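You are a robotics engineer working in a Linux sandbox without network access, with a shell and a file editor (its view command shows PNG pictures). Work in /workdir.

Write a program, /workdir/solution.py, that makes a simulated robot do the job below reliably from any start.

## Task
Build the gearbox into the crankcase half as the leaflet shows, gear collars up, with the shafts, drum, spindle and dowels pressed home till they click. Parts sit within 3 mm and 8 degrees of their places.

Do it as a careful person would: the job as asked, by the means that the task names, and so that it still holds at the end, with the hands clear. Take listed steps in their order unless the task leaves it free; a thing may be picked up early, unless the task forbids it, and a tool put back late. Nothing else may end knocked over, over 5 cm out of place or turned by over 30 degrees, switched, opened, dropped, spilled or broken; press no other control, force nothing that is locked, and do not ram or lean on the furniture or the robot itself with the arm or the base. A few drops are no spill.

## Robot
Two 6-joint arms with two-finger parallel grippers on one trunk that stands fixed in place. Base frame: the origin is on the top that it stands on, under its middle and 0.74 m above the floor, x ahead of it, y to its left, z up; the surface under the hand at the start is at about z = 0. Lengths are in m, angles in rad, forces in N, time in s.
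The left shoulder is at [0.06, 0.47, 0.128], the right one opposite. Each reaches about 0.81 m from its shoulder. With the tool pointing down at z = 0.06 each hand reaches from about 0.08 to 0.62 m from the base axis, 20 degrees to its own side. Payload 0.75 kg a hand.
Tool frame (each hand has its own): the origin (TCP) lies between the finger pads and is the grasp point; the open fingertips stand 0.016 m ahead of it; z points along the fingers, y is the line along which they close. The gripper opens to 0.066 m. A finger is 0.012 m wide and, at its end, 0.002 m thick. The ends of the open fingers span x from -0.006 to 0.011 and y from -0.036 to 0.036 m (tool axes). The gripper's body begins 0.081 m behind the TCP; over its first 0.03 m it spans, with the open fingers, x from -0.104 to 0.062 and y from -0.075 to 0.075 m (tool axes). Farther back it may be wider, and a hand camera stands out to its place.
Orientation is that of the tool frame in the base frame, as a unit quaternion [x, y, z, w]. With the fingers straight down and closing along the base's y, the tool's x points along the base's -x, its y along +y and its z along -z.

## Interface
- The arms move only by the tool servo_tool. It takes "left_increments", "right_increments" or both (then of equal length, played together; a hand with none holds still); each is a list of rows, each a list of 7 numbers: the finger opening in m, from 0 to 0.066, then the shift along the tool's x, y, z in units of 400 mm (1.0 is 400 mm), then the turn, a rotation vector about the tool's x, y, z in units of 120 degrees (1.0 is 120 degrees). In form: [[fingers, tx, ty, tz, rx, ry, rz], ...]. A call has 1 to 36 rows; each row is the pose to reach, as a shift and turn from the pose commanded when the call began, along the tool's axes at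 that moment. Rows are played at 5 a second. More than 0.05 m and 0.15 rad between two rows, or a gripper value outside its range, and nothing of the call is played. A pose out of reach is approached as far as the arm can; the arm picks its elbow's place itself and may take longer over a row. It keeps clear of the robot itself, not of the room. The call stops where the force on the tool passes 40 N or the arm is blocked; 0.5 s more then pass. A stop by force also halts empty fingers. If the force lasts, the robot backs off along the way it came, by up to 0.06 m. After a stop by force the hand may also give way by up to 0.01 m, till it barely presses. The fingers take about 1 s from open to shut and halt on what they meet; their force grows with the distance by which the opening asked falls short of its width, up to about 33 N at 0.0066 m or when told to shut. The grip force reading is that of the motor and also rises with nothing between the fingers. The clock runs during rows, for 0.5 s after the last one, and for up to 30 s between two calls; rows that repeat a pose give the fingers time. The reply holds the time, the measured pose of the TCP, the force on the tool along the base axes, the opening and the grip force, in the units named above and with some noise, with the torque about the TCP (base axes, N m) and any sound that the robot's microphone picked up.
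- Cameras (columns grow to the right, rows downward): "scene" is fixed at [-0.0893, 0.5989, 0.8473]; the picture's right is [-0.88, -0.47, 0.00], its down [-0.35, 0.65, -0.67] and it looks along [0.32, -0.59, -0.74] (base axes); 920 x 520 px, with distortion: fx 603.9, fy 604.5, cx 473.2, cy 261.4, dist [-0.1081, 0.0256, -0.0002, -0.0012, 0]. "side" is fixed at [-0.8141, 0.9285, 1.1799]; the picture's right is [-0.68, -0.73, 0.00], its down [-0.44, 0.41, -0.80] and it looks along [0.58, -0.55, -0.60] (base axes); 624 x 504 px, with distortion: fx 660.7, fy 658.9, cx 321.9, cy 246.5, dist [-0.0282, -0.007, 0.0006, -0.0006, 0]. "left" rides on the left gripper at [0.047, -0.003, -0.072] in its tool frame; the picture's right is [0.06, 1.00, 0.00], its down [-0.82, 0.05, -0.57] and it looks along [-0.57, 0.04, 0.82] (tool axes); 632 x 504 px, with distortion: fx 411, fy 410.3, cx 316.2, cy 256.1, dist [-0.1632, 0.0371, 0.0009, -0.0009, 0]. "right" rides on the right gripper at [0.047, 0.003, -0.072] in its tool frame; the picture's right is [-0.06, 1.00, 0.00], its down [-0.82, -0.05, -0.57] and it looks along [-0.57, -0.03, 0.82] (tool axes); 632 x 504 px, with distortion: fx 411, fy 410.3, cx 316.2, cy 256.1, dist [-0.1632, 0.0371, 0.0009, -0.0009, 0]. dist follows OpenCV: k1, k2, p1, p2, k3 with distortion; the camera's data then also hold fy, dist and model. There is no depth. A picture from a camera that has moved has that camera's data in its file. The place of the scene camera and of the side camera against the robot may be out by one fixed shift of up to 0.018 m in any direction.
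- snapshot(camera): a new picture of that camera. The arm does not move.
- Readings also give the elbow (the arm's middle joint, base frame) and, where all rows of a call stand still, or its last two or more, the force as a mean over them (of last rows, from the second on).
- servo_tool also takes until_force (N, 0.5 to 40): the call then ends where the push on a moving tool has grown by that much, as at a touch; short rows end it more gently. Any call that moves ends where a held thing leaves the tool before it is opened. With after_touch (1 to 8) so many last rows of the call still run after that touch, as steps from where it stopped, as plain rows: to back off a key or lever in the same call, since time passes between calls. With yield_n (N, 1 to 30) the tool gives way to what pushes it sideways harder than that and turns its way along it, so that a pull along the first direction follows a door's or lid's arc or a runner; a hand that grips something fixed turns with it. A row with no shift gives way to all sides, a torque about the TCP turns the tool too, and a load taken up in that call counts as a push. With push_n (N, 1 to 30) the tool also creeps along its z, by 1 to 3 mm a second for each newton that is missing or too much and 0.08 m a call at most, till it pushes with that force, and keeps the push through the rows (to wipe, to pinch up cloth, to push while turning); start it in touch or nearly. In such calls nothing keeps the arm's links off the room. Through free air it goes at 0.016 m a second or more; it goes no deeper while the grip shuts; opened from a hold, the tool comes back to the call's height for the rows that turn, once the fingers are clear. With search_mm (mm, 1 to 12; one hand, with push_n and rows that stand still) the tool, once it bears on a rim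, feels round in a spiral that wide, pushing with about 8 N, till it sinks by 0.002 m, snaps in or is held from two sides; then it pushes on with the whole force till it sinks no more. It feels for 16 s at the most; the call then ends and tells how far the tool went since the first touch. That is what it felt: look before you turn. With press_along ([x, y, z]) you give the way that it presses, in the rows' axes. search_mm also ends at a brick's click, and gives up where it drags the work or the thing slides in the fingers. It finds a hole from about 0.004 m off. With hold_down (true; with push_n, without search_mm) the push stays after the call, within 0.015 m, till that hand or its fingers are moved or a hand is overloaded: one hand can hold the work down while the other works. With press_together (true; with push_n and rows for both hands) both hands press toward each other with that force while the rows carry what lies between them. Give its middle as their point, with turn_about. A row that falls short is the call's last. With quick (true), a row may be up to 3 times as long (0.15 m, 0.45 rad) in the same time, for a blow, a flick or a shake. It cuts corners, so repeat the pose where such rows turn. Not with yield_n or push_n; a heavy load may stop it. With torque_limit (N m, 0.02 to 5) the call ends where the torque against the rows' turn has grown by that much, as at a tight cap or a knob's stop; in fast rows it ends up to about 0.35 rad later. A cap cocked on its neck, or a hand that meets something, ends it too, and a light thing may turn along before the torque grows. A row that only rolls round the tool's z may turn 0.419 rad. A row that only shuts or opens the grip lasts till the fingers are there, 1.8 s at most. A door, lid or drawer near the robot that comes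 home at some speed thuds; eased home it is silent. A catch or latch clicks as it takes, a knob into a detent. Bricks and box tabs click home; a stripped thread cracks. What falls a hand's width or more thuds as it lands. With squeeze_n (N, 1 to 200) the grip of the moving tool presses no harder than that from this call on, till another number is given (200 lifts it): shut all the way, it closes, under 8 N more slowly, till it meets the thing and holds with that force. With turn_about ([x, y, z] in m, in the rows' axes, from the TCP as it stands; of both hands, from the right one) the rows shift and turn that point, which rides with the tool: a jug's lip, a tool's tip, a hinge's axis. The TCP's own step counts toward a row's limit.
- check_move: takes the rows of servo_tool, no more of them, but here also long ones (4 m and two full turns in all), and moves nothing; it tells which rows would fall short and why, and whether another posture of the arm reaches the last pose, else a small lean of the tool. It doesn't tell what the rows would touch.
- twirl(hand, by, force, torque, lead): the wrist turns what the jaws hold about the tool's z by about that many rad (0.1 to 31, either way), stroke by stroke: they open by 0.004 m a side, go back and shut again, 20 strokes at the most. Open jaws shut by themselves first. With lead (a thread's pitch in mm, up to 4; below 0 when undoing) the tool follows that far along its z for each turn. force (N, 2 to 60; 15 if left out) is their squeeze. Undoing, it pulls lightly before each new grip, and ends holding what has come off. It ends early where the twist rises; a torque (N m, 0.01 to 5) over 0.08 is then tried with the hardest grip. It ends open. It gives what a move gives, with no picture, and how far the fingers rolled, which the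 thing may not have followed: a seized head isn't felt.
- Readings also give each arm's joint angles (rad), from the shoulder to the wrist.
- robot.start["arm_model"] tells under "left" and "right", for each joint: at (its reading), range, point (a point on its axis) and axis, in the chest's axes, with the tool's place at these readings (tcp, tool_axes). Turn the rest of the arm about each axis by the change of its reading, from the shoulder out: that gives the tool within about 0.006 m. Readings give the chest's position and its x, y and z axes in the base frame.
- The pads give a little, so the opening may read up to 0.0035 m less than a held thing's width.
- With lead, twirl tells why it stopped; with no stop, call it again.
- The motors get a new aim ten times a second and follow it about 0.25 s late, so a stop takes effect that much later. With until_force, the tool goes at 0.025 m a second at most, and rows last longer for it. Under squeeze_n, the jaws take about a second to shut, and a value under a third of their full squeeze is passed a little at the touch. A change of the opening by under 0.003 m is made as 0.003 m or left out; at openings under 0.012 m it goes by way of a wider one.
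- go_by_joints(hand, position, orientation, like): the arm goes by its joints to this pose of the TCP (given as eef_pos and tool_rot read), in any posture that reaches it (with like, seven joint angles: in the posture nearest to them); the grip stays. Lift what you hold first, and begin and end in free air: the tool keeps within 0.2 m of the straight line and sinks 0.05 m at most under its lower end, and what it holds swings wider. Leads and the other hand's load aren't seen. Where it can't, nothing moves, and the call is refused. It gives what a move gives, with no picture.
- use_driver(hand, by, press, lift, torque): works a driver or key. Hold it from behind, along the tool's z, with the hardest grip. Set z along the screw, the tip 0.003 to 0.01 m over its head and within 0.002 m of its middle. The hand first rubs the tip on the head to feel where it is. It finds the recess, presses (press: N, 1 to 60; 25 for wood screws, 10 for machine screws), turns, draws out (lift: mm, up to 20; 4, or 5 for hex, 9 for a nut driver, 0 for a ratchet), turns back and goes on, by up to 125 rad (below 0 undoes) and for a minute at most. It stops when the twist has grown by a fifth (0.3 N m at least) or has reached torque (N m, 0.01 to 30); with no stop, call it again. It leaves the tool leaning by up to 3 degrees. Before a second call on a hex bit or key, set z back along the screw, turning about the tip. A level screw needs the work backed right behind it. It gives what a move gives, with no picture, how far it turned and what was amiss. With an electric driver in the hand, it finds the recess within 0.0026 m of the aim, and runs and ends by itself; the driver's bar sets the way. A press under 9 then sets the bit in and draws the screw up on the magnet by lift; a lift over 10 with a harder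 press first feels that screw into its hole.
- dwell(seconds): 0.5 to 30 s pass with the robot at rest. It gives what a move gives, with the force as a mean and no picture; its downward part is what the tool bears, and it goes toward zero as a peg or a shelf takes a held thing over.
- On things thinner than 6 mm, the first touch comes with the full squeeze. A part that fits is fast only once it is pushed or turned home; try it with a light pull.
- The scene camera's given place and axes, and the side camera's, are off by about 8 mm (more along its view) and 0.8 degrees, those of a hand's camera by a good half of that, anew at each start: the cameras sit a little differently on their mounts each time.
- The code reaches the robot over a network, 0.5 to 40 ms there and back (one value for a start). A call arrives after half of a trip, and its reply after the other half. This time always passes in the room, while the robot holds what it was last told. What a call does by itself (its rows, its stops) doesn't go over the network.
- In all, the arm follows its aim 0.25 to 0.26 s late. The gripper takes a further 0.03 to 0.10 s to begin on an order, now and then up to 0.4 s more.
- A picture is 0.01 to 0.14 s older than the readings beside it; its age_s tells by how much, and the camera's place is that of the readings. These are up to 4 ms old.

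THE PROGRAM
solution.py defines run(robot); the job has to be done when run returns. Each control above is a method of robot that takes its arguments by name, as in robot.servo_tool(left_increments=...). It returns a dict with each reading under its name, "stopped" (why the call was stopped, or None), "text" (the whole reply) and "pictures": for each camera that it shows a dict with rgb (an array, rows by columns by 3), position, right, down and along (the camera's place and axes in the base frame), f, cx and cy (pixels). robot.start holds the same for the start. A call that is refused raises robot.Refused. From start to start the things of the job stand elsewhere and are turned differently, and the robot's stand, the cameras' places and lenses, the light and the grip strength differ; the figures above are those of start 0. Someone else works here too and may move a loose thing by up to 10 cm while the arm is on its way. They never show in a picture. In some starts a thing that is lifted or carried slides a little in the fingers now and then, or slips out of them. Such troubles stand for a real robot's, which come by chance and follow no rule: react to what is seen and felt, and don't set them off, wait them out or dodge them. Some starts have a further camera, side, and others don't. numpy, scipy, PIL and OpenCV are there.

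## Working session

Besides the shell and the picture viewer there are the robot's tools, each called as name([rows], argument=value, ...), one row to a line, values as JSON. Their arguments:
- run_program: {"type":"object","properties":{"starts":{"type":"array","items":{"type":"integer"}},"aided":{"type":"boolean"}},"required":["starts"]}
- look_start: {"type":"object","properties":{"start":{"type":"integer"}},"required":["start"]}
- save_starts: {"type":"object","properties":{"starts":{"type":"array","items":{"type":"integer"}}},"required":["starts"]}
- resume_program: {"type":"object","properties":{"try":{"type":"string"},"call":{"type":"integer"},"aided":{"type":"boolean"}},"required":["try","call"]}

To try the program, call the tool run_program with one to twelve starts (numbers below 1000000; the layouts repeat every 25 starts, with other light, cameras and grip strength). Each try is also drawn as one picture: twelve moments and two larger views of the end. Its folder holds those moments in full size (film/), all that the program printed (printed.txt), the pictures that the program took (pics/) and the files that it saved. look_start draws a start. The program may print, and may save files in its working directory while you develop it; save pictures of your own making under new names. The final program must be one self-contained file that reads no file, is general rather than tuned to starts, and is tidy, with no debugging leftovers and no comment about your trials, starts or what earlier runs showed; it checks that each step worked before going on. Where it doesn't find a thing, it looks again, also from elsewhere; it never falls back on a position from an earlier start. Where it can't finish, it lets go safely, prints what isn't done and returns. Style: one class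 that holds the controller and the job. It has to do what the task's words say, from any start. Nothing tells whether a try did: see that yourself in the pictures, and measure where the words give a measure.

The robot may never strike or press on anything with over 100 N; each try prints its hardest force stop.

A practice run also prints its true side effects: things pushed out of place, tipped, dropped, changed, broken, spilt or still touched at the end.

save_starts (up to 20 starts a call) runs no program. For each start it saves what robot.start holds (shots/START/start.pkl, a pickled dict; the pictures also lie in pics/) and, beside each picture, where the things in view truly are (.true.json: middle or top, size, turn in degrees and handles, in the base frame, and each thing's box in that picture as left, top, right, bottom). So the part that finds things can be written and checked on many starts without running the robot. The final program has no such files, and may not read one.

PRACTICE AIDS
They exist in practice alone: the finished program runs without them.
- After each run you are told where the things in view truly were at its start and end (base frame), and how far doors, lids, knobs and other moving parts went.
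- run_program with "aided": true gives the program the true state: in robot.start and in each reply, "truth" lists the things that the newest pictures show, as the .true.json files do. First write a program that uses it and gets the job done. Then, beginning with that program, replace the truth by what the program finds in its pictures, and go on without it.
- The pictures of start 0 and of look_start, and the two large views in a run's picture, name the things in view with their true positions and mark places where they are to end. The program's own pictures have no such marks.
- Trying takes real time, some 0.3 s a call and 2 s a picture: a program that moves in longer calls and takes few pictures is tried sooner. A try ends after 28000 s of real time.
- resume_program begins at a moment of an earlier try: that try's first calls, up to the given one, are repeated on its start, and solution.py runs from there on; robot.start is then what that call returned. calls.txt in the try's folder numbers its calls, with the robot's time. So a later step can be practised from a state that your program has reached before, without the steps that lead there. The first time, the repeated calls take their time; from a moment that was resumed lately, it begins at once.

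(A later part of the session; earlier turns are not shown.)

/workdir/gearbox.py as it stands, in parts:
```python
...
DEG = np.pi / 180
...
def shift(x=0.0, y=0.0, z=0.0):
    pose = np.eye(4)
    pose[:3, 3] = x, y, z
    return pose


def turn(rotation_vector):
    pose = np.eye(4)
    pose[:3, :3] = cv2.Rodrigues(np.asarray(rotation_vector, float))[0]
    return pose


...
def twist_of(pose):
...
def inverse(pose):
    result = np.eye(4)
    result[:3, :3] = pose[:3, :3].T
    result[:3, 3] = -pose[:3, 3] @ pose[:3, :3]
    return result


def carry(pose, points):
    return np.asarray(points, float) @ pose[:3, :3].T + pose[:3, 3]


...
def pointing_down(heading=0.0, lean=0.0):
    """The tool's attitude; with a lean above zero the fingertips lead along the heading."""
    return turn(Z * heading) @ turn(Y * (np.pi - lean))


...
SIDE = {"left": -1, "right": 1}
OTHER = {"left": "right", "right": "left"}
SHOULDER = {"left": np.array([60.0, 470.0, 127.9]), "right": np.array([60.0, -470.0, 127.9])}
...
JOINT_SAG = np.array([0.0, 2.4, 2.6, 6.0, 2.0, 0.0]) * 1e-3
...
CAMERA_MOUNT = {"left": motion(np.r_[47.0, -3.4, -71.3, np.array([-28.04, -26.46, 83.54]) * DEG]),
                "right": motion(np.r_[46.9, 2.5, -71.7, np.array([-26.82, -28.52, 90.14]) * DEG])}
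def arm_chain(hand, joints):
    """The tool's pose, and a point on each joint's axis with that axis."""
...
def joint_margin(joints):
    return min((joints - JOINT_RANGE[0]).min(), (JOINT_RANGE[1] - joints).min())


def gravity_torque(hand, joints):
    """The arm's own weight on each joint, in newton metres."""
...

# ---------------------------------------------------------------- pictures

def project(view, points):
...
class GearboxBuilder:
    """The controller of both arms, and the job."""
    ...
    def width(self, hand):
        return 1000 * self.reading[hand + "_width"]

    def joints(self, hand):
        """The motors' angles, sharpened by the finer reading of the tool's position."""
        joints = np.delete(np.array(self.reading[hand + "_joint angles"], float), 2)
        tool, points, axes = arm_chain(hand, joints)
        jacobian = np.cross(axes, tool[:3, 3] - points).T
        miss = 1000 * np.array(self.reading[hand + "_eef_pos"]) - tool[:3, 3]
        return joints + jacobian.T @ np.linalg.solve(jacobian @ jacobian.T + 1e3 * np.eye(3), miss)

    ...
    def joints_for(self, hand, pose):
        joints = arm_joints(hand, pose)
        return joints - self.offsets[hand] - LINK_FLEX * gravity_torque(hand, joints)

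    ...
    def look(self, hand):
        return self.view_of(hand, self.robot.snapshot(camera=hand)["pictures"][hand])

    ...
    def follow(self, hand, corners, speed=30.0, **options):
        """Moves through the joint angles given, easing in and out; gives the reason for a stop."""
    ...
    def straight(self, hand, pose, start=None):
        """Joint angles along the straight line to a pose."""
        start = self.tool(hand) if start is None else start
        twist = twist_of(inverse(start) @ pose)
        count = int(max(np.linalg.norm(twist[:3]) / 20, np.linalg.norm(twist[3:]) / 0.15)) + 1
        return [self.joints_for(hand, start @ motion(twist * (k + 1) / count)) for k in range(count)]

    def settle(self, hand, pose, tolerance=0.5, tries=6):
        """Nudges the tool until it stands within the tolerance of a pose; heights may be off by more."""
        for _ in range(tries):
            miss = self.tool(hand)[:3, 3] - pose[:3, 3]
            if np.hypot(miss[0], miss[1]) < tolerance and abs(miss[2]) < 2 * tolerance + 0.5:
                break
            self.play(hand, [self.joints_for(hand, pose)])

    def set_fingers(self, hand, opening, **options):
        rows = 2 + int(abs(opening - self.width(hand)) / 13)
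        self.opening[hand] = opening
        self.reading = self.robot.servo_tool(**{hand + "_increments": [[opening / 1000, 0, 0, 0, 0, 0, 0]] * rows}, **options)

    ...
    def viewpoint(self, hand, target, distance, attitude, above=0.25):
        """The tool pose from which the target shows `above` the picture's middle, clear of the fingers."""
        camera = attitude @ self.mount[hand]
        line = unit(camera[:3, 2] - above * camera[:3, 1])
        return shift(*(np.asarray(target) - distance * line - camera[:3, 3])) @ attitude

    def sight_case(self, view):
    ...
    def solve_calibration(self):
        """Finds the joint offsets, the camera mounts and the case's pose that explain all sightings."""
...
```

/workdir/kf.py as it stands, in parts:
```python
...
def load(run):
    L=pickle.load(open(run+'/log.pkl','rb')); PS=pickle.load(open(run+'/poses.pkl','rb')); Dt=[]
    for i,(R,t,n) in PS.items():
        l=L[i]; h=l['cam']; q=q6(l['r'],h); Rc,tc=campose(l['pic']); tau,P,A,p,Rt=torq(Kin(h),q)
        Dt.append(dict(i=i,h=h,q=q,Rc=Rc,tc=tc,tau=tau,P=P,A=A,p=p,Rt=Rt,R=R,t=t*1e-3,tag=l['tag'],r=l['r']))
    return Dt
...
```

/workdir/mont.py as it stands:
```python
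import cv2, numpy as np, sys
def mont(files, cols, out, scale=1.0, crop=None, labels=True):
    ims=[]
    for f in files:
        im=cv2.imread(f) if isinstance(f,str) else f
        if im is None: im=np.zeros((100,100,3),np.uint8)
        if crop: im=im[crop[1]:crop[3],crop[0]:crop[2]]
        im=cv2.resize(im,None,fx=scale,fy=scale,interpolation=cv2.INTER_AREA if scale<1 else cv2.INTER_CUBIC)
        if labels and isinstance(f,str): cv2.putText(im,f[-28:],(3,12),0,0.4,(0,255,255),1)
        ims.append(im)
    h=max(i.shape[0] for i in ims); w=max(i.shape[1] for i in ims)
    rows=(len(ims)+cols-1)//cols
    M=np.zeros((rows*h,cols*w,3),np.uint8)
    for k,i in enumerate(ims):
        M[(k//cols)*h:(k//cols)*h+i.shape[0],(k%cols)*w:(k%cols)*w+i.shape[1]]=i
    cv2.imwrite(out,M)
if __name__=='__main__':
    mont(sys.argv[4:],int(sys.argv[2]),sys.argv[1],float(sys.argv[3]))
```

View /workdir/tmp/m.png

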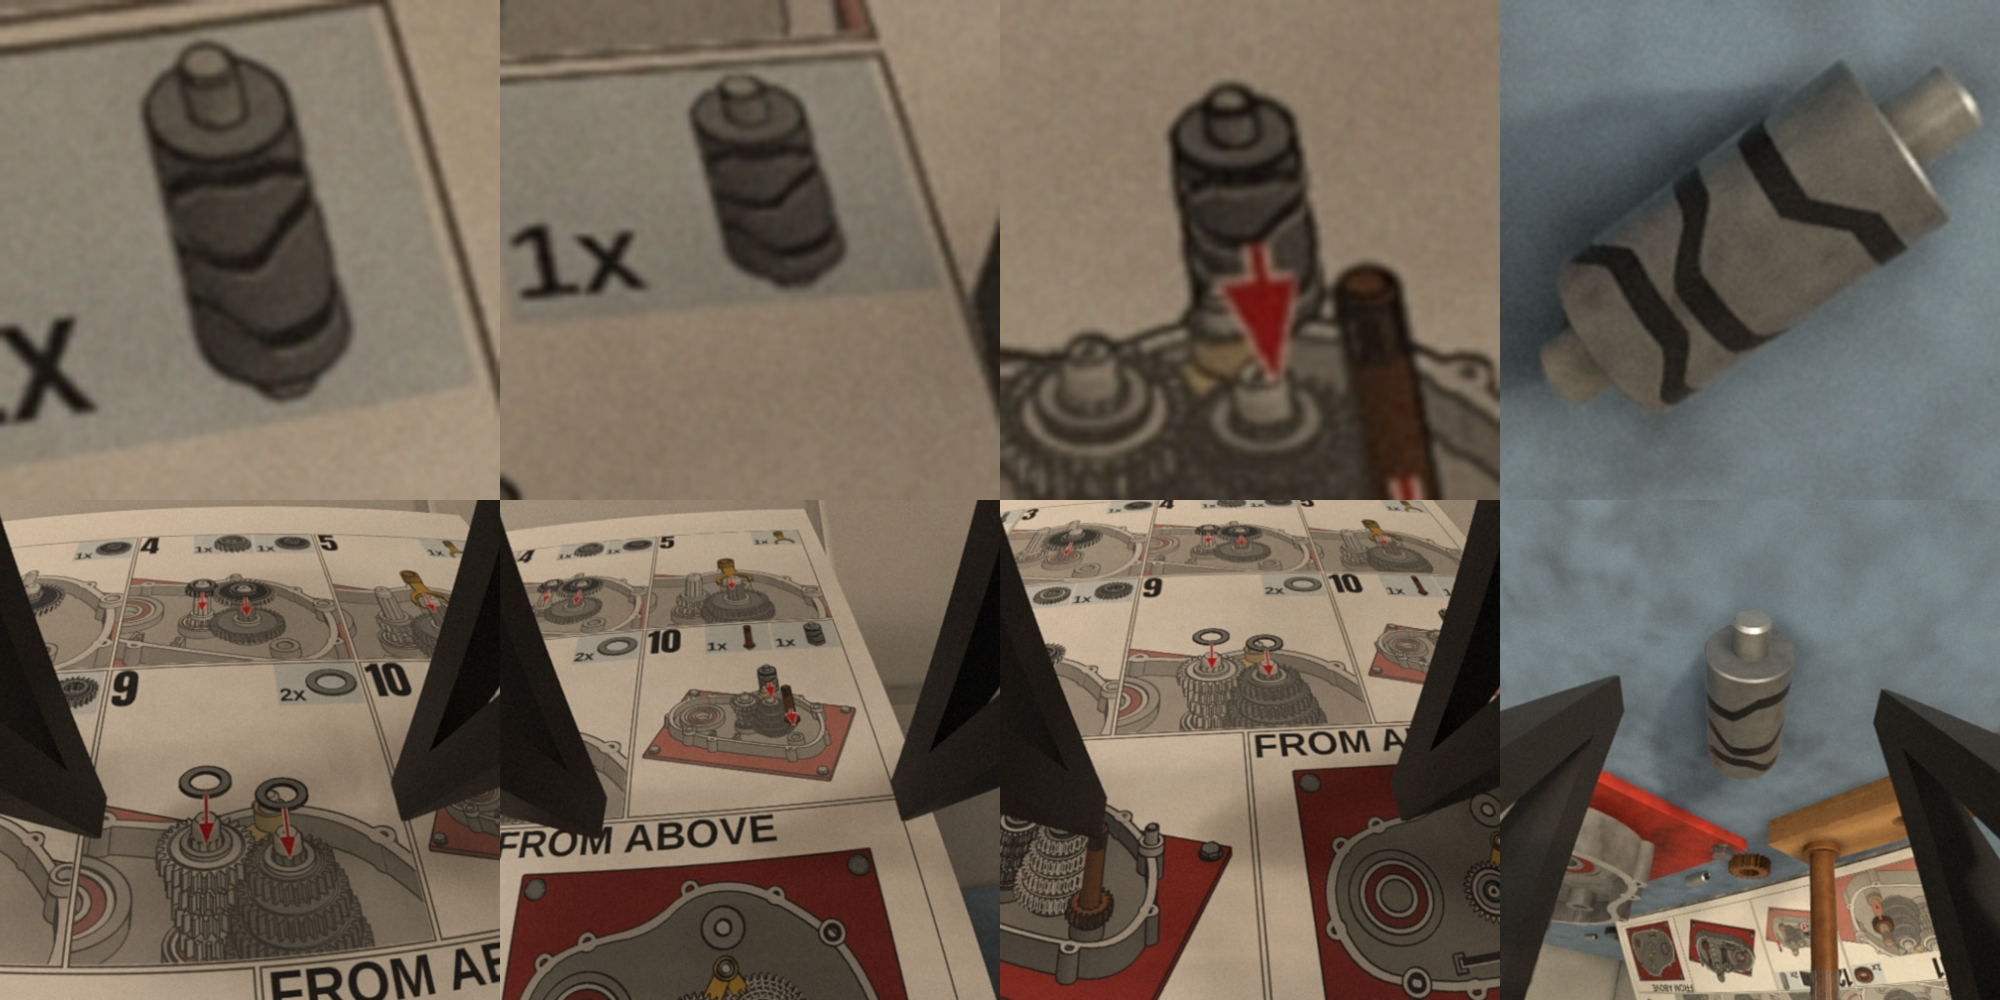

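```bash
cd /workdir; cat > tmp/kp.py <<'E'
import sys; sys.path.insert(0,'/workdir')
import pickle
from gearbox import *
np.set_printoptions(precision=3,suppress=True,linewidth=170)
for run in ('runs/009_start5','runs/010_start5'):
    M=pickle.load(open(run+'/moves.pkl','rb')); print(run,len(M),M[0].keys())
    T=[];E=[]
    for m in M:
        h=m.get('h','right')
        tool,p,a=arm_chain(h,m['q']); J=np.r_[np.cross(a,tool[:3,3]-p).T/1000,a.T]
        T.append(J.T@np.r_[m['F'],m['M']]); E.append(m['qc']-m['q'])
    T=np.array(T);E=np.array(E)
    for j in range(6):
        A=np.c_[E[:,j],np.ones(len(E))]; c=np.linalg.lstsq(A,T[:,j],rcond=None)[0]
        print(j,'kp',c[0].round(1),'zero at',(-c[1]/c[0]*1e3).round(1),'res',np.std(T[:,j]-A@c).round(3),'tau range',np.percentile(T[:,j],[3,97]),'grav',gravity_torque('right',M[0]['q'])[j].round(2))
E
python tmp/kp.py; head -c 1500 runs/010_start5/calls.txt; python -c "
import pickle
s=pickle.load(open('shots/3/start.pkl','rb')); print(s['text'][:1500])"
```

```text
1 3.0 s servo_tool
2 4.0 s go_by_joints
3 4.8 s servo_tool
4 5.5 s servo_tool
5 6.2 s servo_tool
6 6.9 s servo_tool
7 7.6 s servo_tool
8 8.4 s servo_tool
9 9.1 s servo_tool
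10 9.8 s servo_tool
11 10.5 s servo_tool
12 11.2 s servo_tool
13 12.0 s servo_tool
14 12.7 s servo_tool
15 13.4 s servo_tool
16 14.1 s servo_tool
17 15.0 s servo_tool
18 15.8 s servo_tool
19 16.5 s servo_tool
20 17.2 s servo_tool
21 17.9 s servo_tool
22 18.6 s servo_tool
23 19.3 s servo_tool
24 20.1 s servo_tool
25 20.8 s servo_tool
26 21.5 s servo_tool
27 22.2 s servo_tool
28 23.0 s servo_tool
29 23.8 s servo_tool
30 24.5 s servo_tool
31 25.2 s servo_tool
32 25.9 s servo_tool
33 26.6 s servo_tool
34 27.3 s servo_tool
35 28.1 s servo_tool
36 28.8 s servo_tool
37 29.5 s servo_tool
38 30.2 s servo_tool
39 30.9 s servo_tool
40 31.6 s servo_tool
41 32.4 s servo_tool
42 33.1 s servo_tool
43 33.8 s servo_tool
44 34.5 s servo_tool
45 35.3 s servo_tool
46 36.0 s servo_tool
47 36.8 s servo_tool
48 37.5 s servo_tool
49 38.2 s servo_tool
50 38.9 s servo_tool
51 39.6 s servo_tool
52 40.4 s servo_tool
53 41.1 s servo_tool
54 41.8 s servo_tool
55 42.5 s servo_tool
56 43.2 s servo_tool
57 44.2 s servo_tool
58 44.9 s servo_tool
59 45.6 s servo_tool
60 46.4 s servo_tool
61 47.1 s servo_tool
62 47.9 s servo_tool
63 48.6 s servo_tool
64 49.3 s servo_tool
65 50.0 s servo_tool
66 50.7 s servo_tool
67 51.5 s servo_tool
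68 52.2 s servo_tool
69 52.9 s servo_tool
70 53.6 s servo_tool
71 54.3 s servo_tool
72 55.0 s servo_tool
73 55t: 0.0
left_eef_pos: [0.3166, 0.158, 0.2569]
left_tool_rot: [0.002, 1.0, 0.009, -0.006]
left_wrist_force: [-0.6, 0.1, 0.2]
left_moment: [-0.03, -0.02, -0.03]
left_width: 0.0661
left_gripper_force: 0.2
left_joint angles: [0.883, 0.178, 0.0, 1.246, 0.0, 1.738, 0.878]
left_elbow: [0.1311, 0.3842, 0.4127]
right_eef_pos: [0.3466, -0.0636, 0.2554]
right_tool_rot: [-0.004, 1.0, -0.008, -0.006]
right_wrist_force: [0.4, 0.0, 0.7]
right_moment: [-0.02, 0.03, 0.01]
right_width: 0.0661
right_gripper_force: 0.0
right_joint angles: [0.956, 0.646, 0.0, 0.501, 0.002, 2.016, 0.948]
right_elbow: [0.1917, -0.2841, 0.332]
chest position: [0.0, 0.0001, 0.1279]
chest axes: [[1.0, 0.0, 0.0], [0.0, 1.0, 0.0], [0.0, 0.0, 1.0]]Traceback (most recent call last):
  File "/workdir/tmp/kp.py", line 6, in <module>
    M=pickle.load(open(run+'/moves.pkl','rb')); print(run,len(M),M[0].keys())
                  ~~~~^^^^^^^^^^^^^^^^^^^^^^^
FileNotFoundError: [Errno 2] No such file or directory: 'runs/009_start5/moves.pkl'
```

```bash
cd /workdir; ls runs/*/moves.pkl; sed -i "s#('runs/009_start5','runs/010_start5')#[p[:-10] for p in __import__('glob').glob('runs/*/moves.pkl')]#" tmp/kp.py; python tmp/kp.py
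```

```text
runs/008_start3/moves.pkl
runs/008_start5/moves.pkl
runs/010_start5/moves.pkl
runs/010_start5 190 dict_keys(['tag', 'qs', 'qc', 'q', 'F', 'M', 'p', 't'])
0 kp -42.6 zero at -0.0 res 0.265 tau range [-0.597  0.627] grav 0.0
1 kp -72.0 zero at -18.2 res 0.673 tau range [-1.55   1.958] grav 9.04
2 kp -7.5 zero at -16.7 res 1.224 tau range [-2.325  2.046] grav 4.04
3 kp -46.5 zero at 0.4 res 0.146 tau range [-0.311  0.314] grav 0.03
4 kp -76.0 zero at -2.8 res 0.875 tau range [-1.949  1.405] grav 0.06
5 kp -14.8 zero at 1.3 res 0.056 tau range [-0.124  0.122] grav -0.0
runs/008_start3 314 dict_keys(['h', 'tag', 'cmd', 'n', 'r'])Traceback (most recent call last):
  File "/workdir/tmp/kp.py", line 10, in <module>
    tool,p,a=arm_chain(h,m['q']); J=np.r_[np.cross(a,tool[:3,3]-p).T/1000,a.T]
                         ~^^^^^
KeyError: 'q'
```

```bash
cd /workdir; cat > tmp/kp.py <<'E'
import sys; sys.path.insert(0,'/workdir')
import pickle
from gearbox import *
np.set_printoptions(precision=2,suppress=True,linewidth=170)
M=pickle.load(open('runs/010_start5/moves.pkl','rb'))
E=np.array([m['qc']-m['q'] for m in M]); W=np.array([np.r_[m['F'],m['M']] for m in M])
Js=[]
for m in M:
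    tool,p,a=arm_chain('right',m['q']); Js.append(np.r_[np.cross(a,tool[:3,3]-p).T/1000,a.T])
Js=np.array(Js)
for name,f in (('pinv',lambda J:np.linalg.pinv(J[:3].T)),('3x3',lambda J:np.c_[np.linalg.inv(J[:3,:3].T),np.zeros((3,3))]),('6x6',lambda J:np.linalg.inv(J.T)[:3])):
    B=np.array([f(J) for J in Js]); A=np.concatenate([B*E[:,None,:],B],2).reshape(-1,12)
    c=np.linalg.lstsq(A,-W[:,:3].ravel(),rcond=1e-5)[0]; print(name,c,np.std((A@c+W[:,:3].ravel()).reshape(-1,3),0))
B=np.array([np.linalg.inv(J.T)[3:] for J in Js]); A=np.concatenate([B*E[:,None,:],B],2).reshape(-1,12)
c=np.linalg.lstsq(A,-W[:,3:].ravel(),rcond=1e-5)[0]; print('M',c,np.std((A@c+W[:,3:].ravel()).reshape(-1,3),0),W.std(0))
for i in list(range(0,105,6)): print(E[i]*1e3,W[i])
E
python tmp/kp.py
```

```text
pinv [ 46.35 137.36  67.96 128.16 214.34   0.    -5.47  12.98 -16.57  13.85  18.62  -0.  ] [2.2  3.03 1.76]
3x3 [54.87 73.36 -8.73  0.   -0.    0.   -0.    1.32 -0.04  0.    0.    0.  ] [2.53 3.49 1.47]
6x6 [  50.97   79.02   55.12  152.69 -182.44    1.41   -4.73   -1.91   -2.78   -0.31   -3.32    4.71] [2.01 2.75 1.87]
M [-22.24   0.72   2.01   4.98  -1.67  13.97   0.93   1.8   -0.02   0.36  -1.03  -0.02] [0.07 0.06 0.06] [2.74 4.08 2.13 0.07 0.08 0.08]
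[  5.4   -6.71 -14.55   2.     0.85  -5.19] [-3.4  -4.9  -1.2  -0.06  0.11 -0.07]
[  7.4  -10.71  -3.55   4.     0.85   3.81] [ 0.9   0.6   2.5  -0.07  0.03 -0.02]
[  5.4  -10.71  -5.55   5.     1.85   1.81] [-0.9  -3.3   0.4   0.   -0.07  0.12]
[  8.4  -12.71  -0.55   0.    -3.15   4.81] [-2.2  -3.7   0.2   0.05 -0.1   0.03]
[  4.4  -11.71  -2.55   5.    -5.15   0.81] [-2.6  -4.7  -0.4   0.05 -0.12  0.12]
[ 9.4  -6.71 -2.55  1.    1.85  4.81] [ 1.3   0.    1.7   0.02 -0.07  0.11]
[  3.4  -14.71  -5.55  -2.    -3.15   1.81] [-0.6  -3.5   0.1  -0.05  0.1   0.04]
[ -5.6  -26.71  -9.55  -2.    -1.15  -5.19] [ 0.    0.5  -1.8   0.04  0.01 -0.08]
[ -6.6  -36.71 -10.55   0.    -4.15  -1.19] [ 2.    4.8  -2.   -0.06  0.08 -0.08]
[ -6.6  -38.71  -8.55   0.    -6.15  -3.19] [ 2.1   3.2  -2.2  -0.06  0.03 -0.13]
[ -6.6  -34.71  -8.55  -1.    -0.15   0.81] [ 4.9   8.2  -0.7  -0.04  0.12 -0.13]
[ -5.6  -37.71 -11.55  -1.    -4.15  -1.19] [-0.7   0.   -5.    0.13 -0.01 -0.07]
[ -5.6  -33.71 -13.55  -4.    -4.15  -0.19] [-2.1   0.2  -4.3   0.1   0.01 -0.08]
[ -5.6  -35.71 -14.55  -2.    -3.15  -2.19] [-0.2   1.5  -3.3  -0.01  0.06 -0.12]
[ -5.6  -33.71  -9.55  -2.    -1.15  -2.19] [ 5.3   8.7   1.7  -0.08  0.09 -0.02]
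[  6.4  -21.71  -4.55   1.    -3.15   7.81] [-1.6  -3.4  -1.7   0.07 -0.09  0.09]
[  8.4   -9.71 -13.55   3.     8.85   6.81] [ 1.8   1.4   1.5  -0.06 -0.03  0.11]
[  7.4   -6.71 -11.55  -1.     2.85   2.81] [-1.6  -2.6   0.1   0.02 -0.06  0.1 ]
```

```bash
cd /workdir; cat > tmp/ortho.py <<'E'
import sys; sys.path.insert(0,'/workdir')
import pickle
from gearbox import *
from mont import mont
def fixed_view(p):
    cam=np.eye(4); u,_,vt=np.linalg.svd(np.c_[p['right'],p['down'],p['along']]); cam[:3,:3]=u@vt; cam[:3,3]=1000*np.array(p['position'])
    return Record(camera=cam,rgb=p['rgb'],focal=np.array([p['f'],p['fy']]),centre=np.array([p['cx'],p['cy']])-.5,distortion=np.array(p['dist'],float))
def ortho(v,x0=-200,x1=1000,y0=-800,y1=800,s=4,z=0):
    xs=np.arange(x1,x0,-s); ys=np.arange(y1,y0,-s); G=np.stack([*np.meshgrid(xs,ys,indexing='ij'),np.full((len(xs),len(ys)),z)],-1)
    px=project(v,G).astype(np.float32); return cv2.remap(v.rgb[...,::-1].copy(),px[...,0],px[...,1],cv2.INTER_LINEAR)
if __name__=='__main__':
  ims=[]
  for n in range(25):
    s=pickle.load(open(f'shots/{n}/start.pkl','rb')); im=ortho(fixed_view(s['pictures']['scene']))
    im=np.clip(im*1.3,0,255).astype(np.uint8)
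    for y in (-600,-470,0,470): cv2.line(im,((800-y)//4,0),((800-y)//4,300),(0,255,255),1)
    for x in (0,800): cv2.line(im,(0,(1000-x)//4),(400,(1000-x)//4),(0,255,255),1)
    cv2.putText(im,str(n),(3,15),0,.6,(0,255,0),2); ims.append(im)
  mont(ims,5,'tmp/m.png')
E
python tmp/ortho.py
```

```text
(no output)
```

View /workdir/tmp/m.png

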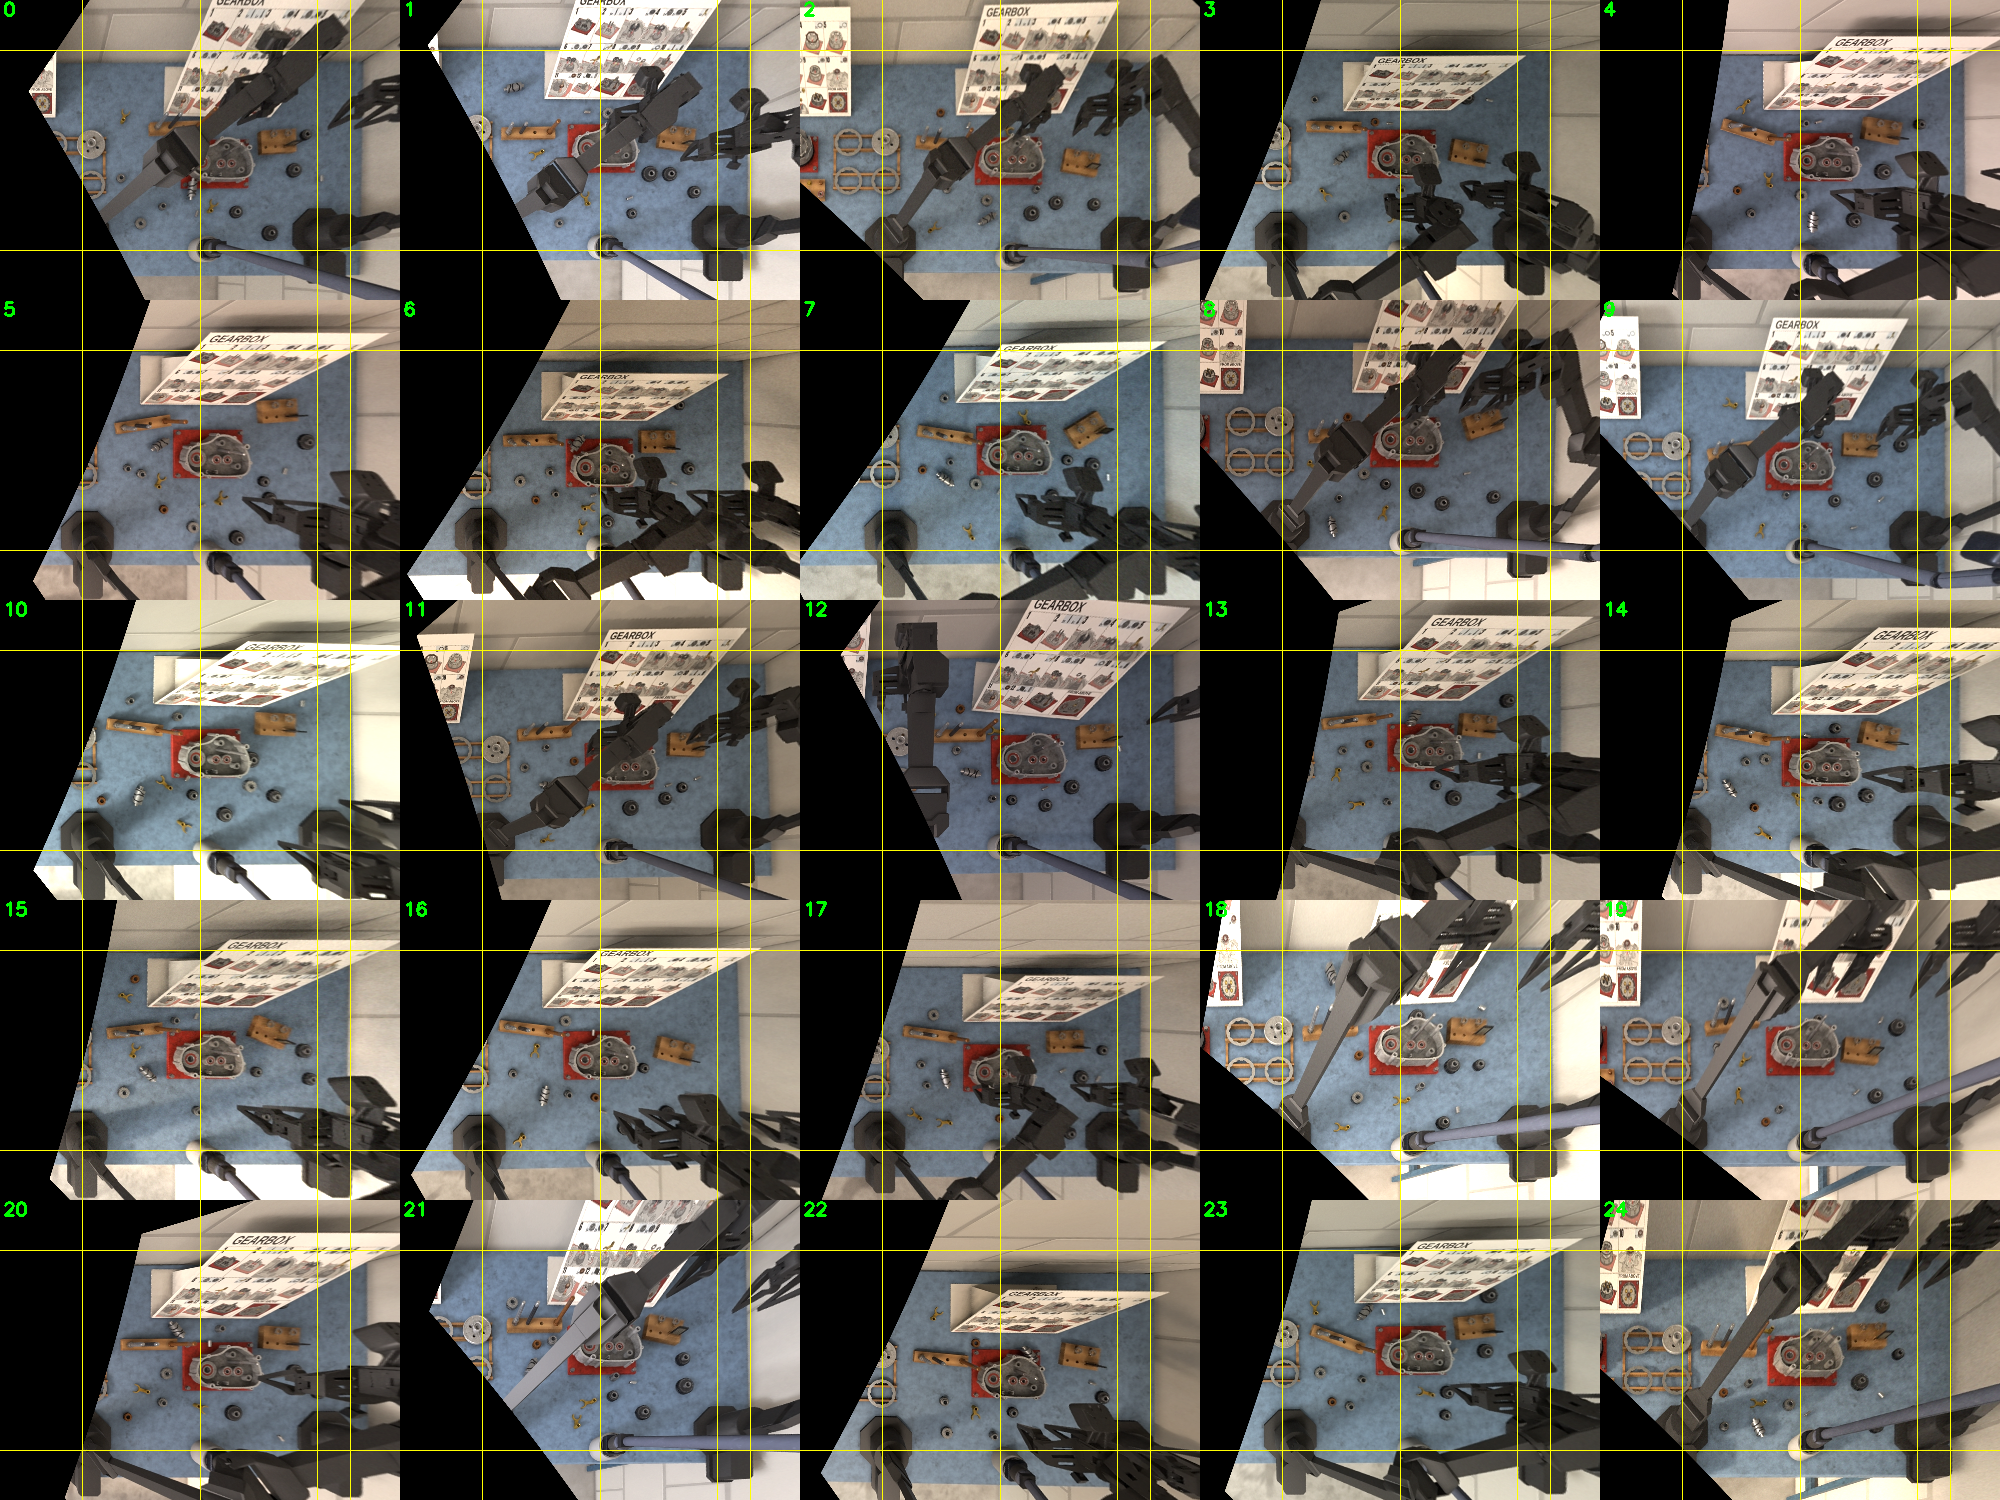

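```bash
cd /workdir; cat > harness.py <<'E'
"""Dev only: logging proxy, checkpoints."""
import pickle, time, os, re, traceback, numpy as np
np.set_printoptions(precision=1, suppress=True, linewidth=170)
class Proxy:
    def __init__(s, robot, n0=0):
        s._r=robot; s.start=robot.start; s.Refused=robot.Refused; s.n=n0; s.f=open('log.txt','w'); s.t0=time.time(); s.truth=robot.start.get('truth'); s.spent={}
    def log(s,*a):
        print('[%d %.0fs]'%(s.n,time.time()-s.t0),*a,file=s.f,flush=True)
    def __getattr__(s,name):
        fn=getattr(s._r,name)
        def call(**kw):
            t=time.time(); r=fn(**kw); s.n+=1; s.spent[name]=s.spent.get(name,0)+time.time()-t
            if r.get('truth') is not None: s.truth=r['truth']
            if name!='snapshot':
                extra=[l for l in r['text'].split('\n') if not re.match(r'(t:|left_|right_|chest )',l) and l.strip()]
                if extra or r.get('stopped'): s.log('   <%s>'%name,r.get('stopped'),'|',' / '.join(extra)[:300])
            return r
        return call
def state(b): return {k:v for k,v in b.__dict__.items() if k not in('robot','reading')}
E
cat > solution.py <<'E'
import sys; sys.path.insert(0,'/workdir')
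from gearbox import *
from harness import *
def run(robot):
    p=Proxy(robot); b=GearboxBuilder(p); log=p.log; out={'views':[],'stiff':[]}
    def park(h): b.follow(h,[b.joints_for(h,shift(300,-380*SIDE[h],280)@pointing_down(20*DEG*SIDE[h]))])
    def go(h,T):
        b.follow(h,[b.joints_for(h,T)]); log(h,'miss',b.tool(h)[:3,3]-T[:3,3],twist_of(inverse(T)@b.tool(h))[3:]/DEG)
    target=np.array([350.,-55,40])
    for h in ('right','left'):
        park(OTHER[h])
        for dh,lean,roll,dist in ((0,15,0,270),(-50,10,-15,230),(-100,0,-25,220),(0,35,0,250),(50,10,15,230),(100,0,25,220),(170,-25,0,230),(0,5,0,190)):
            d=target-SHOULDER[h]; head=np.arctan2(d[1],d[0])
            A=turn(Z*head)@turn(-Y*max(abs(lean),abs(roll))*DEG)@turn(Z*dh*DEG)@pointing_down()
            T=b.viewpoint(h,target,dist,A); m=joint_margin(b.joints_for(h,T))
            if m<0 or T[2,3]<145: log('skip',h,dh,m,T[:3,3]); continue
            go(h,T); v=b.look(h); ok=b.sight_case(v); log('view',dh,T[:3,3],ok)
            if ok and len(b.sightings)==1: target=carry(v.camera@b.sightings[0].seen,[10,-10,40])
    fit=b.solve_calibration(); log('rms',np.sqrt(np.mean(fit.fun**2)),b.case[:3,3],[(h,b.offsets[h]/DEG,twist_of(inverse(CAMERA_MOUNT[h])@b.mount[h])[:3]) for h in SIDE])
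    out['state']=state(b); out['n']=p.n
    # gripper photos
    b.follow('left',[b.joints_for('left',shift(300,60,230)@pointing_down(-90*DEG,20*DEG))])
    for opening in (66,20):
        b.set_fingers('left',opening)
        for head in (-90,-45,0,45,75,-135,-180):
            b.follow('left',[b.joints_for('left',shift(290,60,215)@turn(Z*-60*DEG)@turn(-Y*10*DEG)@turn(Z*(head+60)*DEG)@pointing_down())])
            T=b.viewpoint('right',[290,60,270],260,pointing_down(80*DEG,62*DEG),0.1)
            if head==-90 and opening==66: go('right',T)
            v=b.look('right'); del v.channels; v.other=b.tool('left'); v.opening=b.width('left'); out['views'].append(v)
    b.set_fingers('left',66); park('left')
    # clamp the rail
    h='right'; A=pointing_down(40*DEG,20*DEG); top=carry(b.case,[36.5,-19.5,106])
    go(h,shift(*top+[0,0,50])@A); b.set_fingers(h,30); T=shift(*top+[0,0,-8])@A
    b.follow(h,b.straight(h,T),speed=10); b.settle(h,T); log('settled',b.tool(h)[:3,3]-T[:3,3])
    v=b.look(h); del v.channels; out['rail']=v
    b.set_fingers(h,0); log('width',b.width(h),b.tool(h)[:3,3]-T[:3,3])
    q0=b.joints(h); qc0=q0-JOINT_SAG*gravity_torque(h,q0)+b.lead[h]; qc=qc0; rng=np.random.default_rng(0)
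    for i in range(40):
        dq=rng.uniform(-1,1,6)*[.04,.025,.025,.05,.04,.05]*(i<39)
        tw=twist_of(inverse(arm_chain(h,qc)[0])@arm_chain(h,qc0+dq)[0]); qc=qc0+dq
        r=p.servo_tool(right_increments=[[0,*(tw[:3]/400*k).tolist(),*(tw[3:]/(120*DEG)*k).tolist()] for k in (.33,.66,1,1,1,1,1,1)]); b.reading=r
        out['stiff'].append(dict(qc=qc,q=b.joints(h),F=r['right_mean force'],M=r['right_moment'],stopped=r['stopped']))
        if r['stopped']: break
    b.set_fingers(h,40); b.follow(h,b.straight(h,shift(0,0,60)@T),speed=10)
    pickle.dump(out,open('out.pkl','wb')); log(p.spent)
E
```

```text
(no output)
```

run_program(starts=[3])

```text
start 3: the program ran to its end; ended at 239 s after 123 calls; force stops 0; side effects: none; picture: runs/011_start3/film.png
truly, at the start (base frame, m): largest countershaft gear middle [0.168, -0.218, 0.008], turned 89.0 degrees; large countershaft gear middle [0.612, -0.259, 0.008], turned -4.0 degrees; small countershaft gear middle [0.199, -0.353, 0.008], turned 31.0 degrees; smallest countershaft gear middle [0.359, -0.424, 0.007], turned 67.0 degrees; small mainshaft gear middle [0.602, 0.341, 0.008], turned -12.0 degrees; medium mainshaft gear middle [0.251, 0.0, 0.008], turned 156.0 degrees; large mainshaft gear middle [0.145, 0.223, 0.007], turned -76.0 degrees; kick pinion middle [0.514, 0.103, 0.005], turned 34.0 degrees; shift fork middle [0.234, 0.3, 0.008], turned -140.0 degrees; shift fork middle [0.137, 0.023, 0.008], turned 93.0 degrees; thrust washer middle [0.423, -0.24, 0.025], turned -101.0 degrees; thrust washer middle [0.413, -0.295, 0.025], turned -101.0 degrees; oil strainer middle [0.366, -0.294, 0.033], turned -101.0 degrees; mainshaft middle [0.497, 0.346, 0.051], turned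 -91.0 degrees; countershaft middle [0.497, 0.296, 0.051], turned -91.0 degrees; shift drum middle [0.377, 0.238, 0.015], turned -48.0 degrees
truly, at the end (base frame, m): largest countershaft gear middle [0.168, -0.218, 0.008], turned 89.0 degrees; large countershaft gear middle [0.612, -0.259, 0.008], turned -4.0 degrees; small countershaft gear middle [0.199, -0.353, 0.008], turned 31.0 degrees; smallest countershaft gear middle [0.359, -0.424, 0.007], turned 67.0 degrees; small mainshaft gear middle [0.602, 0.341, 0.008], turned -12.0 degrees; medium mainshaft gear middle [0.251, 0.0, 0.008], turned 156.0 degrees; kick pinion middle [0.514, 0.103, 0.005], turned 34.0 degrees; shift fork middle [0.234, 0.3, 0.008], turned -140.0 degrees; shift fork middle [0.137, 0.023, 0.008], turned 93.0 degrees; thrust washer middle [0.423, -0.24, 0.025], turned -101.0 degrees; thrust washer middle [0.413, -0.295, 0.025], turned -101.0 degrees; oil strainer middle [0.366, -0.294, 0.033], turned -101.0 degrees; mainshaft middle [0.497, 0.346, 0.051], turned -91.0 degrees; countershaft middle [0.497, 0.296, 0.051], turned -91.0 degrees; shift drum middle [0.377, 0.238, 0.015], turned -48.0 degrees; kick spindle middle [0.494, 0.186, 0.058], turned -91.0 degrees
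```

```bash
cd /workdir; cut -c1-230 runs/011_start3/log.txt; python -c "
import pickle
from mont import mont
o=pickle.load(open('runs/011_start3/out.pkl','rb'))
mont([v.rgb[::-1,::-1,::-1].copy() for v in [o['views'][i] for i in (0,2,4,7,9,12)]],3,'tmp/m.png')
"
```

```text
[1 1s]    <servo_tool> None | left joints allow a turn about the tool's z of: [2.967, -2.967]
[2 2s]    <servo_tool> None | right joints allow a turn about the tool's z of: [2.967, -2.967]
[2 2s] right miss [1.  0.3 0.6] [ 0.1  0.  -0.1]
[3 4s] view 0 [ 292.9 -130.8  201.3] True
[4 5s]    <servo_tool> None | right joints allow a turn about the tool's z of: [2.094, -4.014]
[4 5s] right miss [-0.7 -2.3 -3.7] [ 0.5  0.4 -0.3]
[5 6s] view -50 [321.5 -39.3 179. ] True
[6 7s]    <servo_tool> None | right joints allow a turn about the tool's z of: [1.222, -4.887]
[6 7s] right miss [0.3 2.7 1.9] [-0.3  0.1 -0.2]
[7 8s] view -100 [324.1 -31.7 170.7] True
[8 10s]    <servo_tool> None | right joints allow a turn about the tool's z of: [2.967, -2.967]
[8 10s] right miss [-0.3  1.3  1. ] [0.1 0.1 0.7]
[9 11s] view 0 [ 302.8 -112.   154.3] True
[10 12s]    <servo_tool> None | right joints allow a turn about the tool's z of: [4.014, -2.094]
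[10 12s] right miss [-2.3 -2.5 -3.3] [-0.   0.2 -0.6]
[11 13s] view 50 [364.1 -73.2 178. ] True
[12 14s]    <servo_tool> None | right joints allow a turn about the tool's z of: [4.887, -1.222]
[12 14s] right miss [0.9 1.8 2.5] [0.3 0.1 0. ]
[13 15s] view 100 [373.5 -70.7 168.8] True
[14 16s]    <servo_tool> None | right joints allow a turn about the tool's z of: [5.934, 0.0]
[14 16s] right miss [-1.6 -1.5 -2.2] [-0.  -0.2  0. ]
[15 18s] view 170 [368.2 -37.5 190.5] True
[16 20s]    <servo_tool> None | right joints allow a turn about the tool's z of: [2.967, -2.967]
[16 20s] right miss [ 0.3 -0.1  1.5] [ 0.2 -0.  -0.4]
[17 21s] view 0 [359.1 -32.6 149.7] True
[18 23s]    <servo_tool> None | right joints allow a turn about the tool's z of: [2.967, -2.967]
[19 24s]    <servo_tool> None | left joints allow a turn about the tool's z of: [2.967, -2.967]
[19 24s] left miss [ 1.1  1.1 -3.9] [ 0.   0.5 -0. ]
[20 25s] view 0 [323.3  69.2 208. ] True
[21 26s]    <servo_tool> None | left joints allow a turn about the tool's z of: [2.094, -3.84]
[21 26s] left miss [-1.3 -2.5 -1.6] [0.3 0.  0.2]
[22 27s] view -50 [366.2  56.1 178.6] True
[23 28s]    <servo_tool> None | left joints allow a turn about the tool's z of: [1.222, -4.887]
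[23 28s] left miss [ 1.9 -1.9 -1.6] [0.1 0.1 0.2]
[24 29s] view -100 [374.8  52.8 169.6] True
[25 30s]    <servo_tool> None | left joints allow a turn about the tool's z of: [2.967, -2.967]
[25 30s] left miss [1.7 0.5 0.6] [ 0.1 -0.1  0.4]
[26 31s] view 0 [305.4  96.9 154.6] True
[27 32s]    <servo_tool> None | left joints allow a turn about the tool's z of: [4.014, -2.094]
[27 32s] left miss [-0.9  1.8 -2.7] [ 0.1 -0.1 -0.2]
[28 33s] view 50 [322.1  24.3 179.2] True
[29 34s]    <servo_tool> None | left joints allow a turn about the tool's z of: [4.887, -1.222]
[29 34s] left miss [ 0.9 -2.   2.5] [-0.1  0.  -0.3]
[30 34s] view 100 [323.7  16.3 170.6] True
[31 36s]    <servo_tool> None | left joints allow a turn about the tool's z of: [5.934, 0.0]
[31 36s] left miss [-2.9  0.9 -2.4] [-0.3 -0.3 -0.2]
[32 36s] view 170 [357.8  12.7 191.1] True
[33 39s]    <servo_tool> None | left joints allow a turn about the tool's z of: [2.967, -2.967]
[33 39s] left miss [ 1.3 -1.5  1. ] [ 0.2 -0.5 -0.6]
[34 40s] view 0 [360.4  16.3 150.1] True
[34 41s] rms 0.9458685331076173 [374.2  -1.3  -0.1] [('left', array([-0.7, -0.2, -0.1,  1.8,  0.6,  1. ]), array([ 0.5, -0.4, -6.3])), ('right', array([ 0.1, -0. ,  0.1, -0.6,  0.6,  1.3]), array([-0.3, -0.3,  7.5]))]
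[35 42s]    <servo_tool> None | left joints allow a turn about the tool's z of: [2.269, -3.665]
[36 42s]    <servo_tool> None | left joints allow a turn about the tool's z of: [2.269, -3.665]
[37 42s]    <servo_tool> None | left joints allow a turn about the tool's z of: [2.443, -3.491]
[38 44s]    <servo_tool> None | right joints allow a turn about the tool's z of: [4.189, -1.745]
[38 44s] right miss [1.3 1.1 2.8] [ 0.1 -0.2 -0.2]
[40 46s]    <servo_tool> None | left joints allow a turn about the tool's z of: [3.316, -2.793]
[42 48s]    <servo_tool> None | left joints allow a turn about the tool's z of: [4.014, -1.92]
[44 49s]    <servo_tool> None | left joints allow a turn about the tool's z of: [4.887, -1.222]
[46 51s]    <servo_tool> None | left joints allow a turn about the tool's z of: [5.411, -0.698]
[48 53s]    <servo_tool> None | left joints allow a turn about the tool's z of: [3.491, -2.443]
[49 54s]    <servo_tool> None | left joints allow a turn about the tool's z of: [1.745, -4.363]
[51 56s]    <servo_tool> None | left joints allow a turn about the tool's z of: [0.873, -5.061]
[53 58s]    <servo_tool> None | left joints allow a turn about the tool's z of: [0.873, -5.061]
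[54 59s]    <servo_tool> None | left joints allow a turn about the tool's z of: [2.443, -3.491]
[56 60s]    <servo_tool> None | left joints allow a turn about the tool's z of: [3.316, -2.793]
[58 61s]    <servo_tool> None | left joints allow a turn about the tool's z of: [4.014, -1.92]
[60 63s]    <servo_tool> None | left joints allow a turn about the tool's z of: [4.887, -1.222]
[62 64s]    <servo_tool> None | left joints allow a turn about the tool's z of: [5.411, -0.698]
[64 66s]    <servo_tool> None | left joints allow a turn about the tool's z of: [3.491, -2.443]
[65 67s]    <servo_tool> None | left joints allow a turn about the tool's z of: [1.745, -4.363]
[67 68s]    <servo_tool> None | left joints allow a turn about the tool's z of: [0.873, -5.061]
[69 70s]    <servo_tool> None | left joints allow a turn about the tool's z of: [0.873, -5.061]
[70 73s]    <servo_tool> None | left joints allow a turn about the tool's z of: [2.967, -2.967]
[71 74s]    <servo_tool> None | right joints allow a turn about the tool's z of: [2.793, -3.142]
[71 74s] right miss [ 0.9 -0.7 -4.4] [0.1 0.3 0.3]
[72 74s]    <servo_tool> None | right joints allow a turn about the tool's z of: [2.793, -3.142]
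[73 75s]    <servo_tool> None | right joints allow a turn about the tool's z of: [2.793, -3.316]
[74 76s]    <servo_tool> None | right joints allow a turn about the tool's z of: [2.793, -3.316]
[75 76s]    <servo_tool> None | right joints allow a turn about the tool's z of: [2.793, -3.316]
[76 76s]    <servo_tool> None | right joints allow a turn about the tool's z of: [2.793, -3.316]
[77 77s]    <servo_tool> None | right joints allow a turn about the tool's z of: [2.793, -3.316]
[78 77s]    <servo_tool> None | right joints allow a turn about the tool's z of: [2.793, -3.316]
[79 77s]    <servo_tool> None | right joints allow a turn about the tool's z of: [2.793, -3.316]
[79 77s] settled [ 0.1 -0.   1.5]
[81 78s]    <servo_tool> None | right joints allow a turn about the tool's z of: [2.793, -3.316]
[81 78s] width 9.6 [-0.2  0.6  1.3]
[82 79s]    <servo_tool> None | right joints allow a turn about the tool's z of: [2.618, -3.316]
[83 80s]    <servo_tool> None | right joints allow a turn about the tool's z of: [2.793, -3.142]
[84 80s]    <servo_tool> None | right joints allow a turn about the tool's z of: [2.793, -3.316]
[85 81s]    <servo_tool> None | right joints allow a turn about the tool's z of: [2.793, -3.316]
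[86 82s]    <servo_tool> None | right joints allow a turn about the tool's z of: [2.793, -3.316]
[87 83s]    <servo_tool> None | right joints allow a turn about the tool's z of: [2.793, -3.142]
[88 84s]    <servo_tool> None | right joints allow a turn about the tool's z of: [2.793, -3.316]
[89 84s]    <servo_tool> None | right joints allow a turn about the tool's z of: [2.793, -3.316]
[90 85s]    <servo_tool> None | right joints allow a turn about the tool's z of: [2.793, -3.142]
[91 86s]    <servo_tool> None | right joints allow a turn about the tool's z of: [2.793, -3.142]
[92 87s]    <servo_tool> None | right joints allow a turn about the tool's z of: [2.793, -3.316]
[93 87s]    <servo_tool> None | right joints allow a turn about the tool's z of: [2.618, -3.316]
[94 88s]    <servo_tool> None | right joints allow a turn about the tool's z of: [2.618, -3.316]
[95 89s]    <servo_tool> None | right joints allow a turn about the tool's z of: [2.793, -3.316]
[96 90s]    <servo_tool> None | right joints allow a turn about the tool's z of: [2.793, -3.316]
[97 91s]    <servo_tool> None | right joints allow a turn about the tool's z of: [2.618, -3.316]
[98 91s]    <servo_tool> None | right joints allow a turn about the tool's z of: [2.793, -3.142]
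[99 92s]    <servo_tool> None | right joints allow a turn about the tool's z of: [2.618, -3.316]
[100 93s]    <servo_tool> None | right joints allow a turn about the tool's z of: [2.793, -3.142]
[101 93s]    <servo_tool> None | right joints allow a turn about the tool's z of: [2.793, -3.142]
[102 94s]    <servo_tool> None | right joints allow a turn about the tool's z of: [2.793, -3.142]
[103 96s]    <servo_tool> None | right joints allow a turn about the tool's z of: [2.793, -3.316]
[104 97s]    <servo_tool> None | right joints allow a turn about the tool's z of: [2.793, -3.316]
[105 98s]    <servo_tool> None | right joints allow a turn about the tool's z of: [2.793, -3.142]
[106 99s]    <servo_tool> None | right joints allow a turn about the tool's z of: [2.618, -3.316]
[107 100s]    <servo_tool> None | right joints allow a turn about the tool's z of: [2.793, -3.316]
[108 101s]    <servo_tool> None | right joints allow a turn about the tool's z of: [2.793, -3.316]
[109 102s]    <servo_tool> None | right joints allow a turn about the tool's z of: [2.618, -3.316]
[110 102s]    <servo_tool> None | right joints allow a turn about the tool's z of: [2.793, -3.142]
[111 103s]    <servo_tool> None | right joints allow a turn about the tool's z of: [2.793, -3.316]
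[112 104s]    <servo_tool> None | right joints allow a turn about the tool's z of: [2.793, -3.142]
[113 105s]    <servo_tool> None | right joints allow a turn about the tool's z of: [2.793, -3.316]
[114 105s]    <servo_tool> None | right joints allow a turn about the tool's z of: [2.793, -3.316]
[115 106s]    <servo_tool> None | right joints allow a turn about the tool's z of: [2.793, -3.142]
[116 107s]    <servo_tool> None | right joints allow a turn about the tool's z of: [2.793, -3.316]
[117 108s]    <servo_tool> None | right joints allow a turn about the tool's z of: [2.793, -3.316]
[118 109s]    <servo_tool> None | right joints allow a turn about the tool's z of: [2.793, -3.142]
[119 109s]    <servo_tool> None | right joints allow a turn about the tool's z of: [2.793, -3.142]
[120 110s]    <servo_tool> None | right joints allow a turn about the tool's z of: [2.793, -3.316]
[121 110s]    <servo_tool> None | right joints allow a turn about the tool's z of: [2.793, -3.316]
[122 111s]    <servo_tool> None | right joints allow a turn about the tool's z of: [2.793, -3.316]
[123 112s]    <servo_tool> None | right joints allow a turn about the tool's z of: [2.793, -3.142]
[123 112s] {'servo_tool': 85.71343684196472, 'snapshot': 23.858237266540527}
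```

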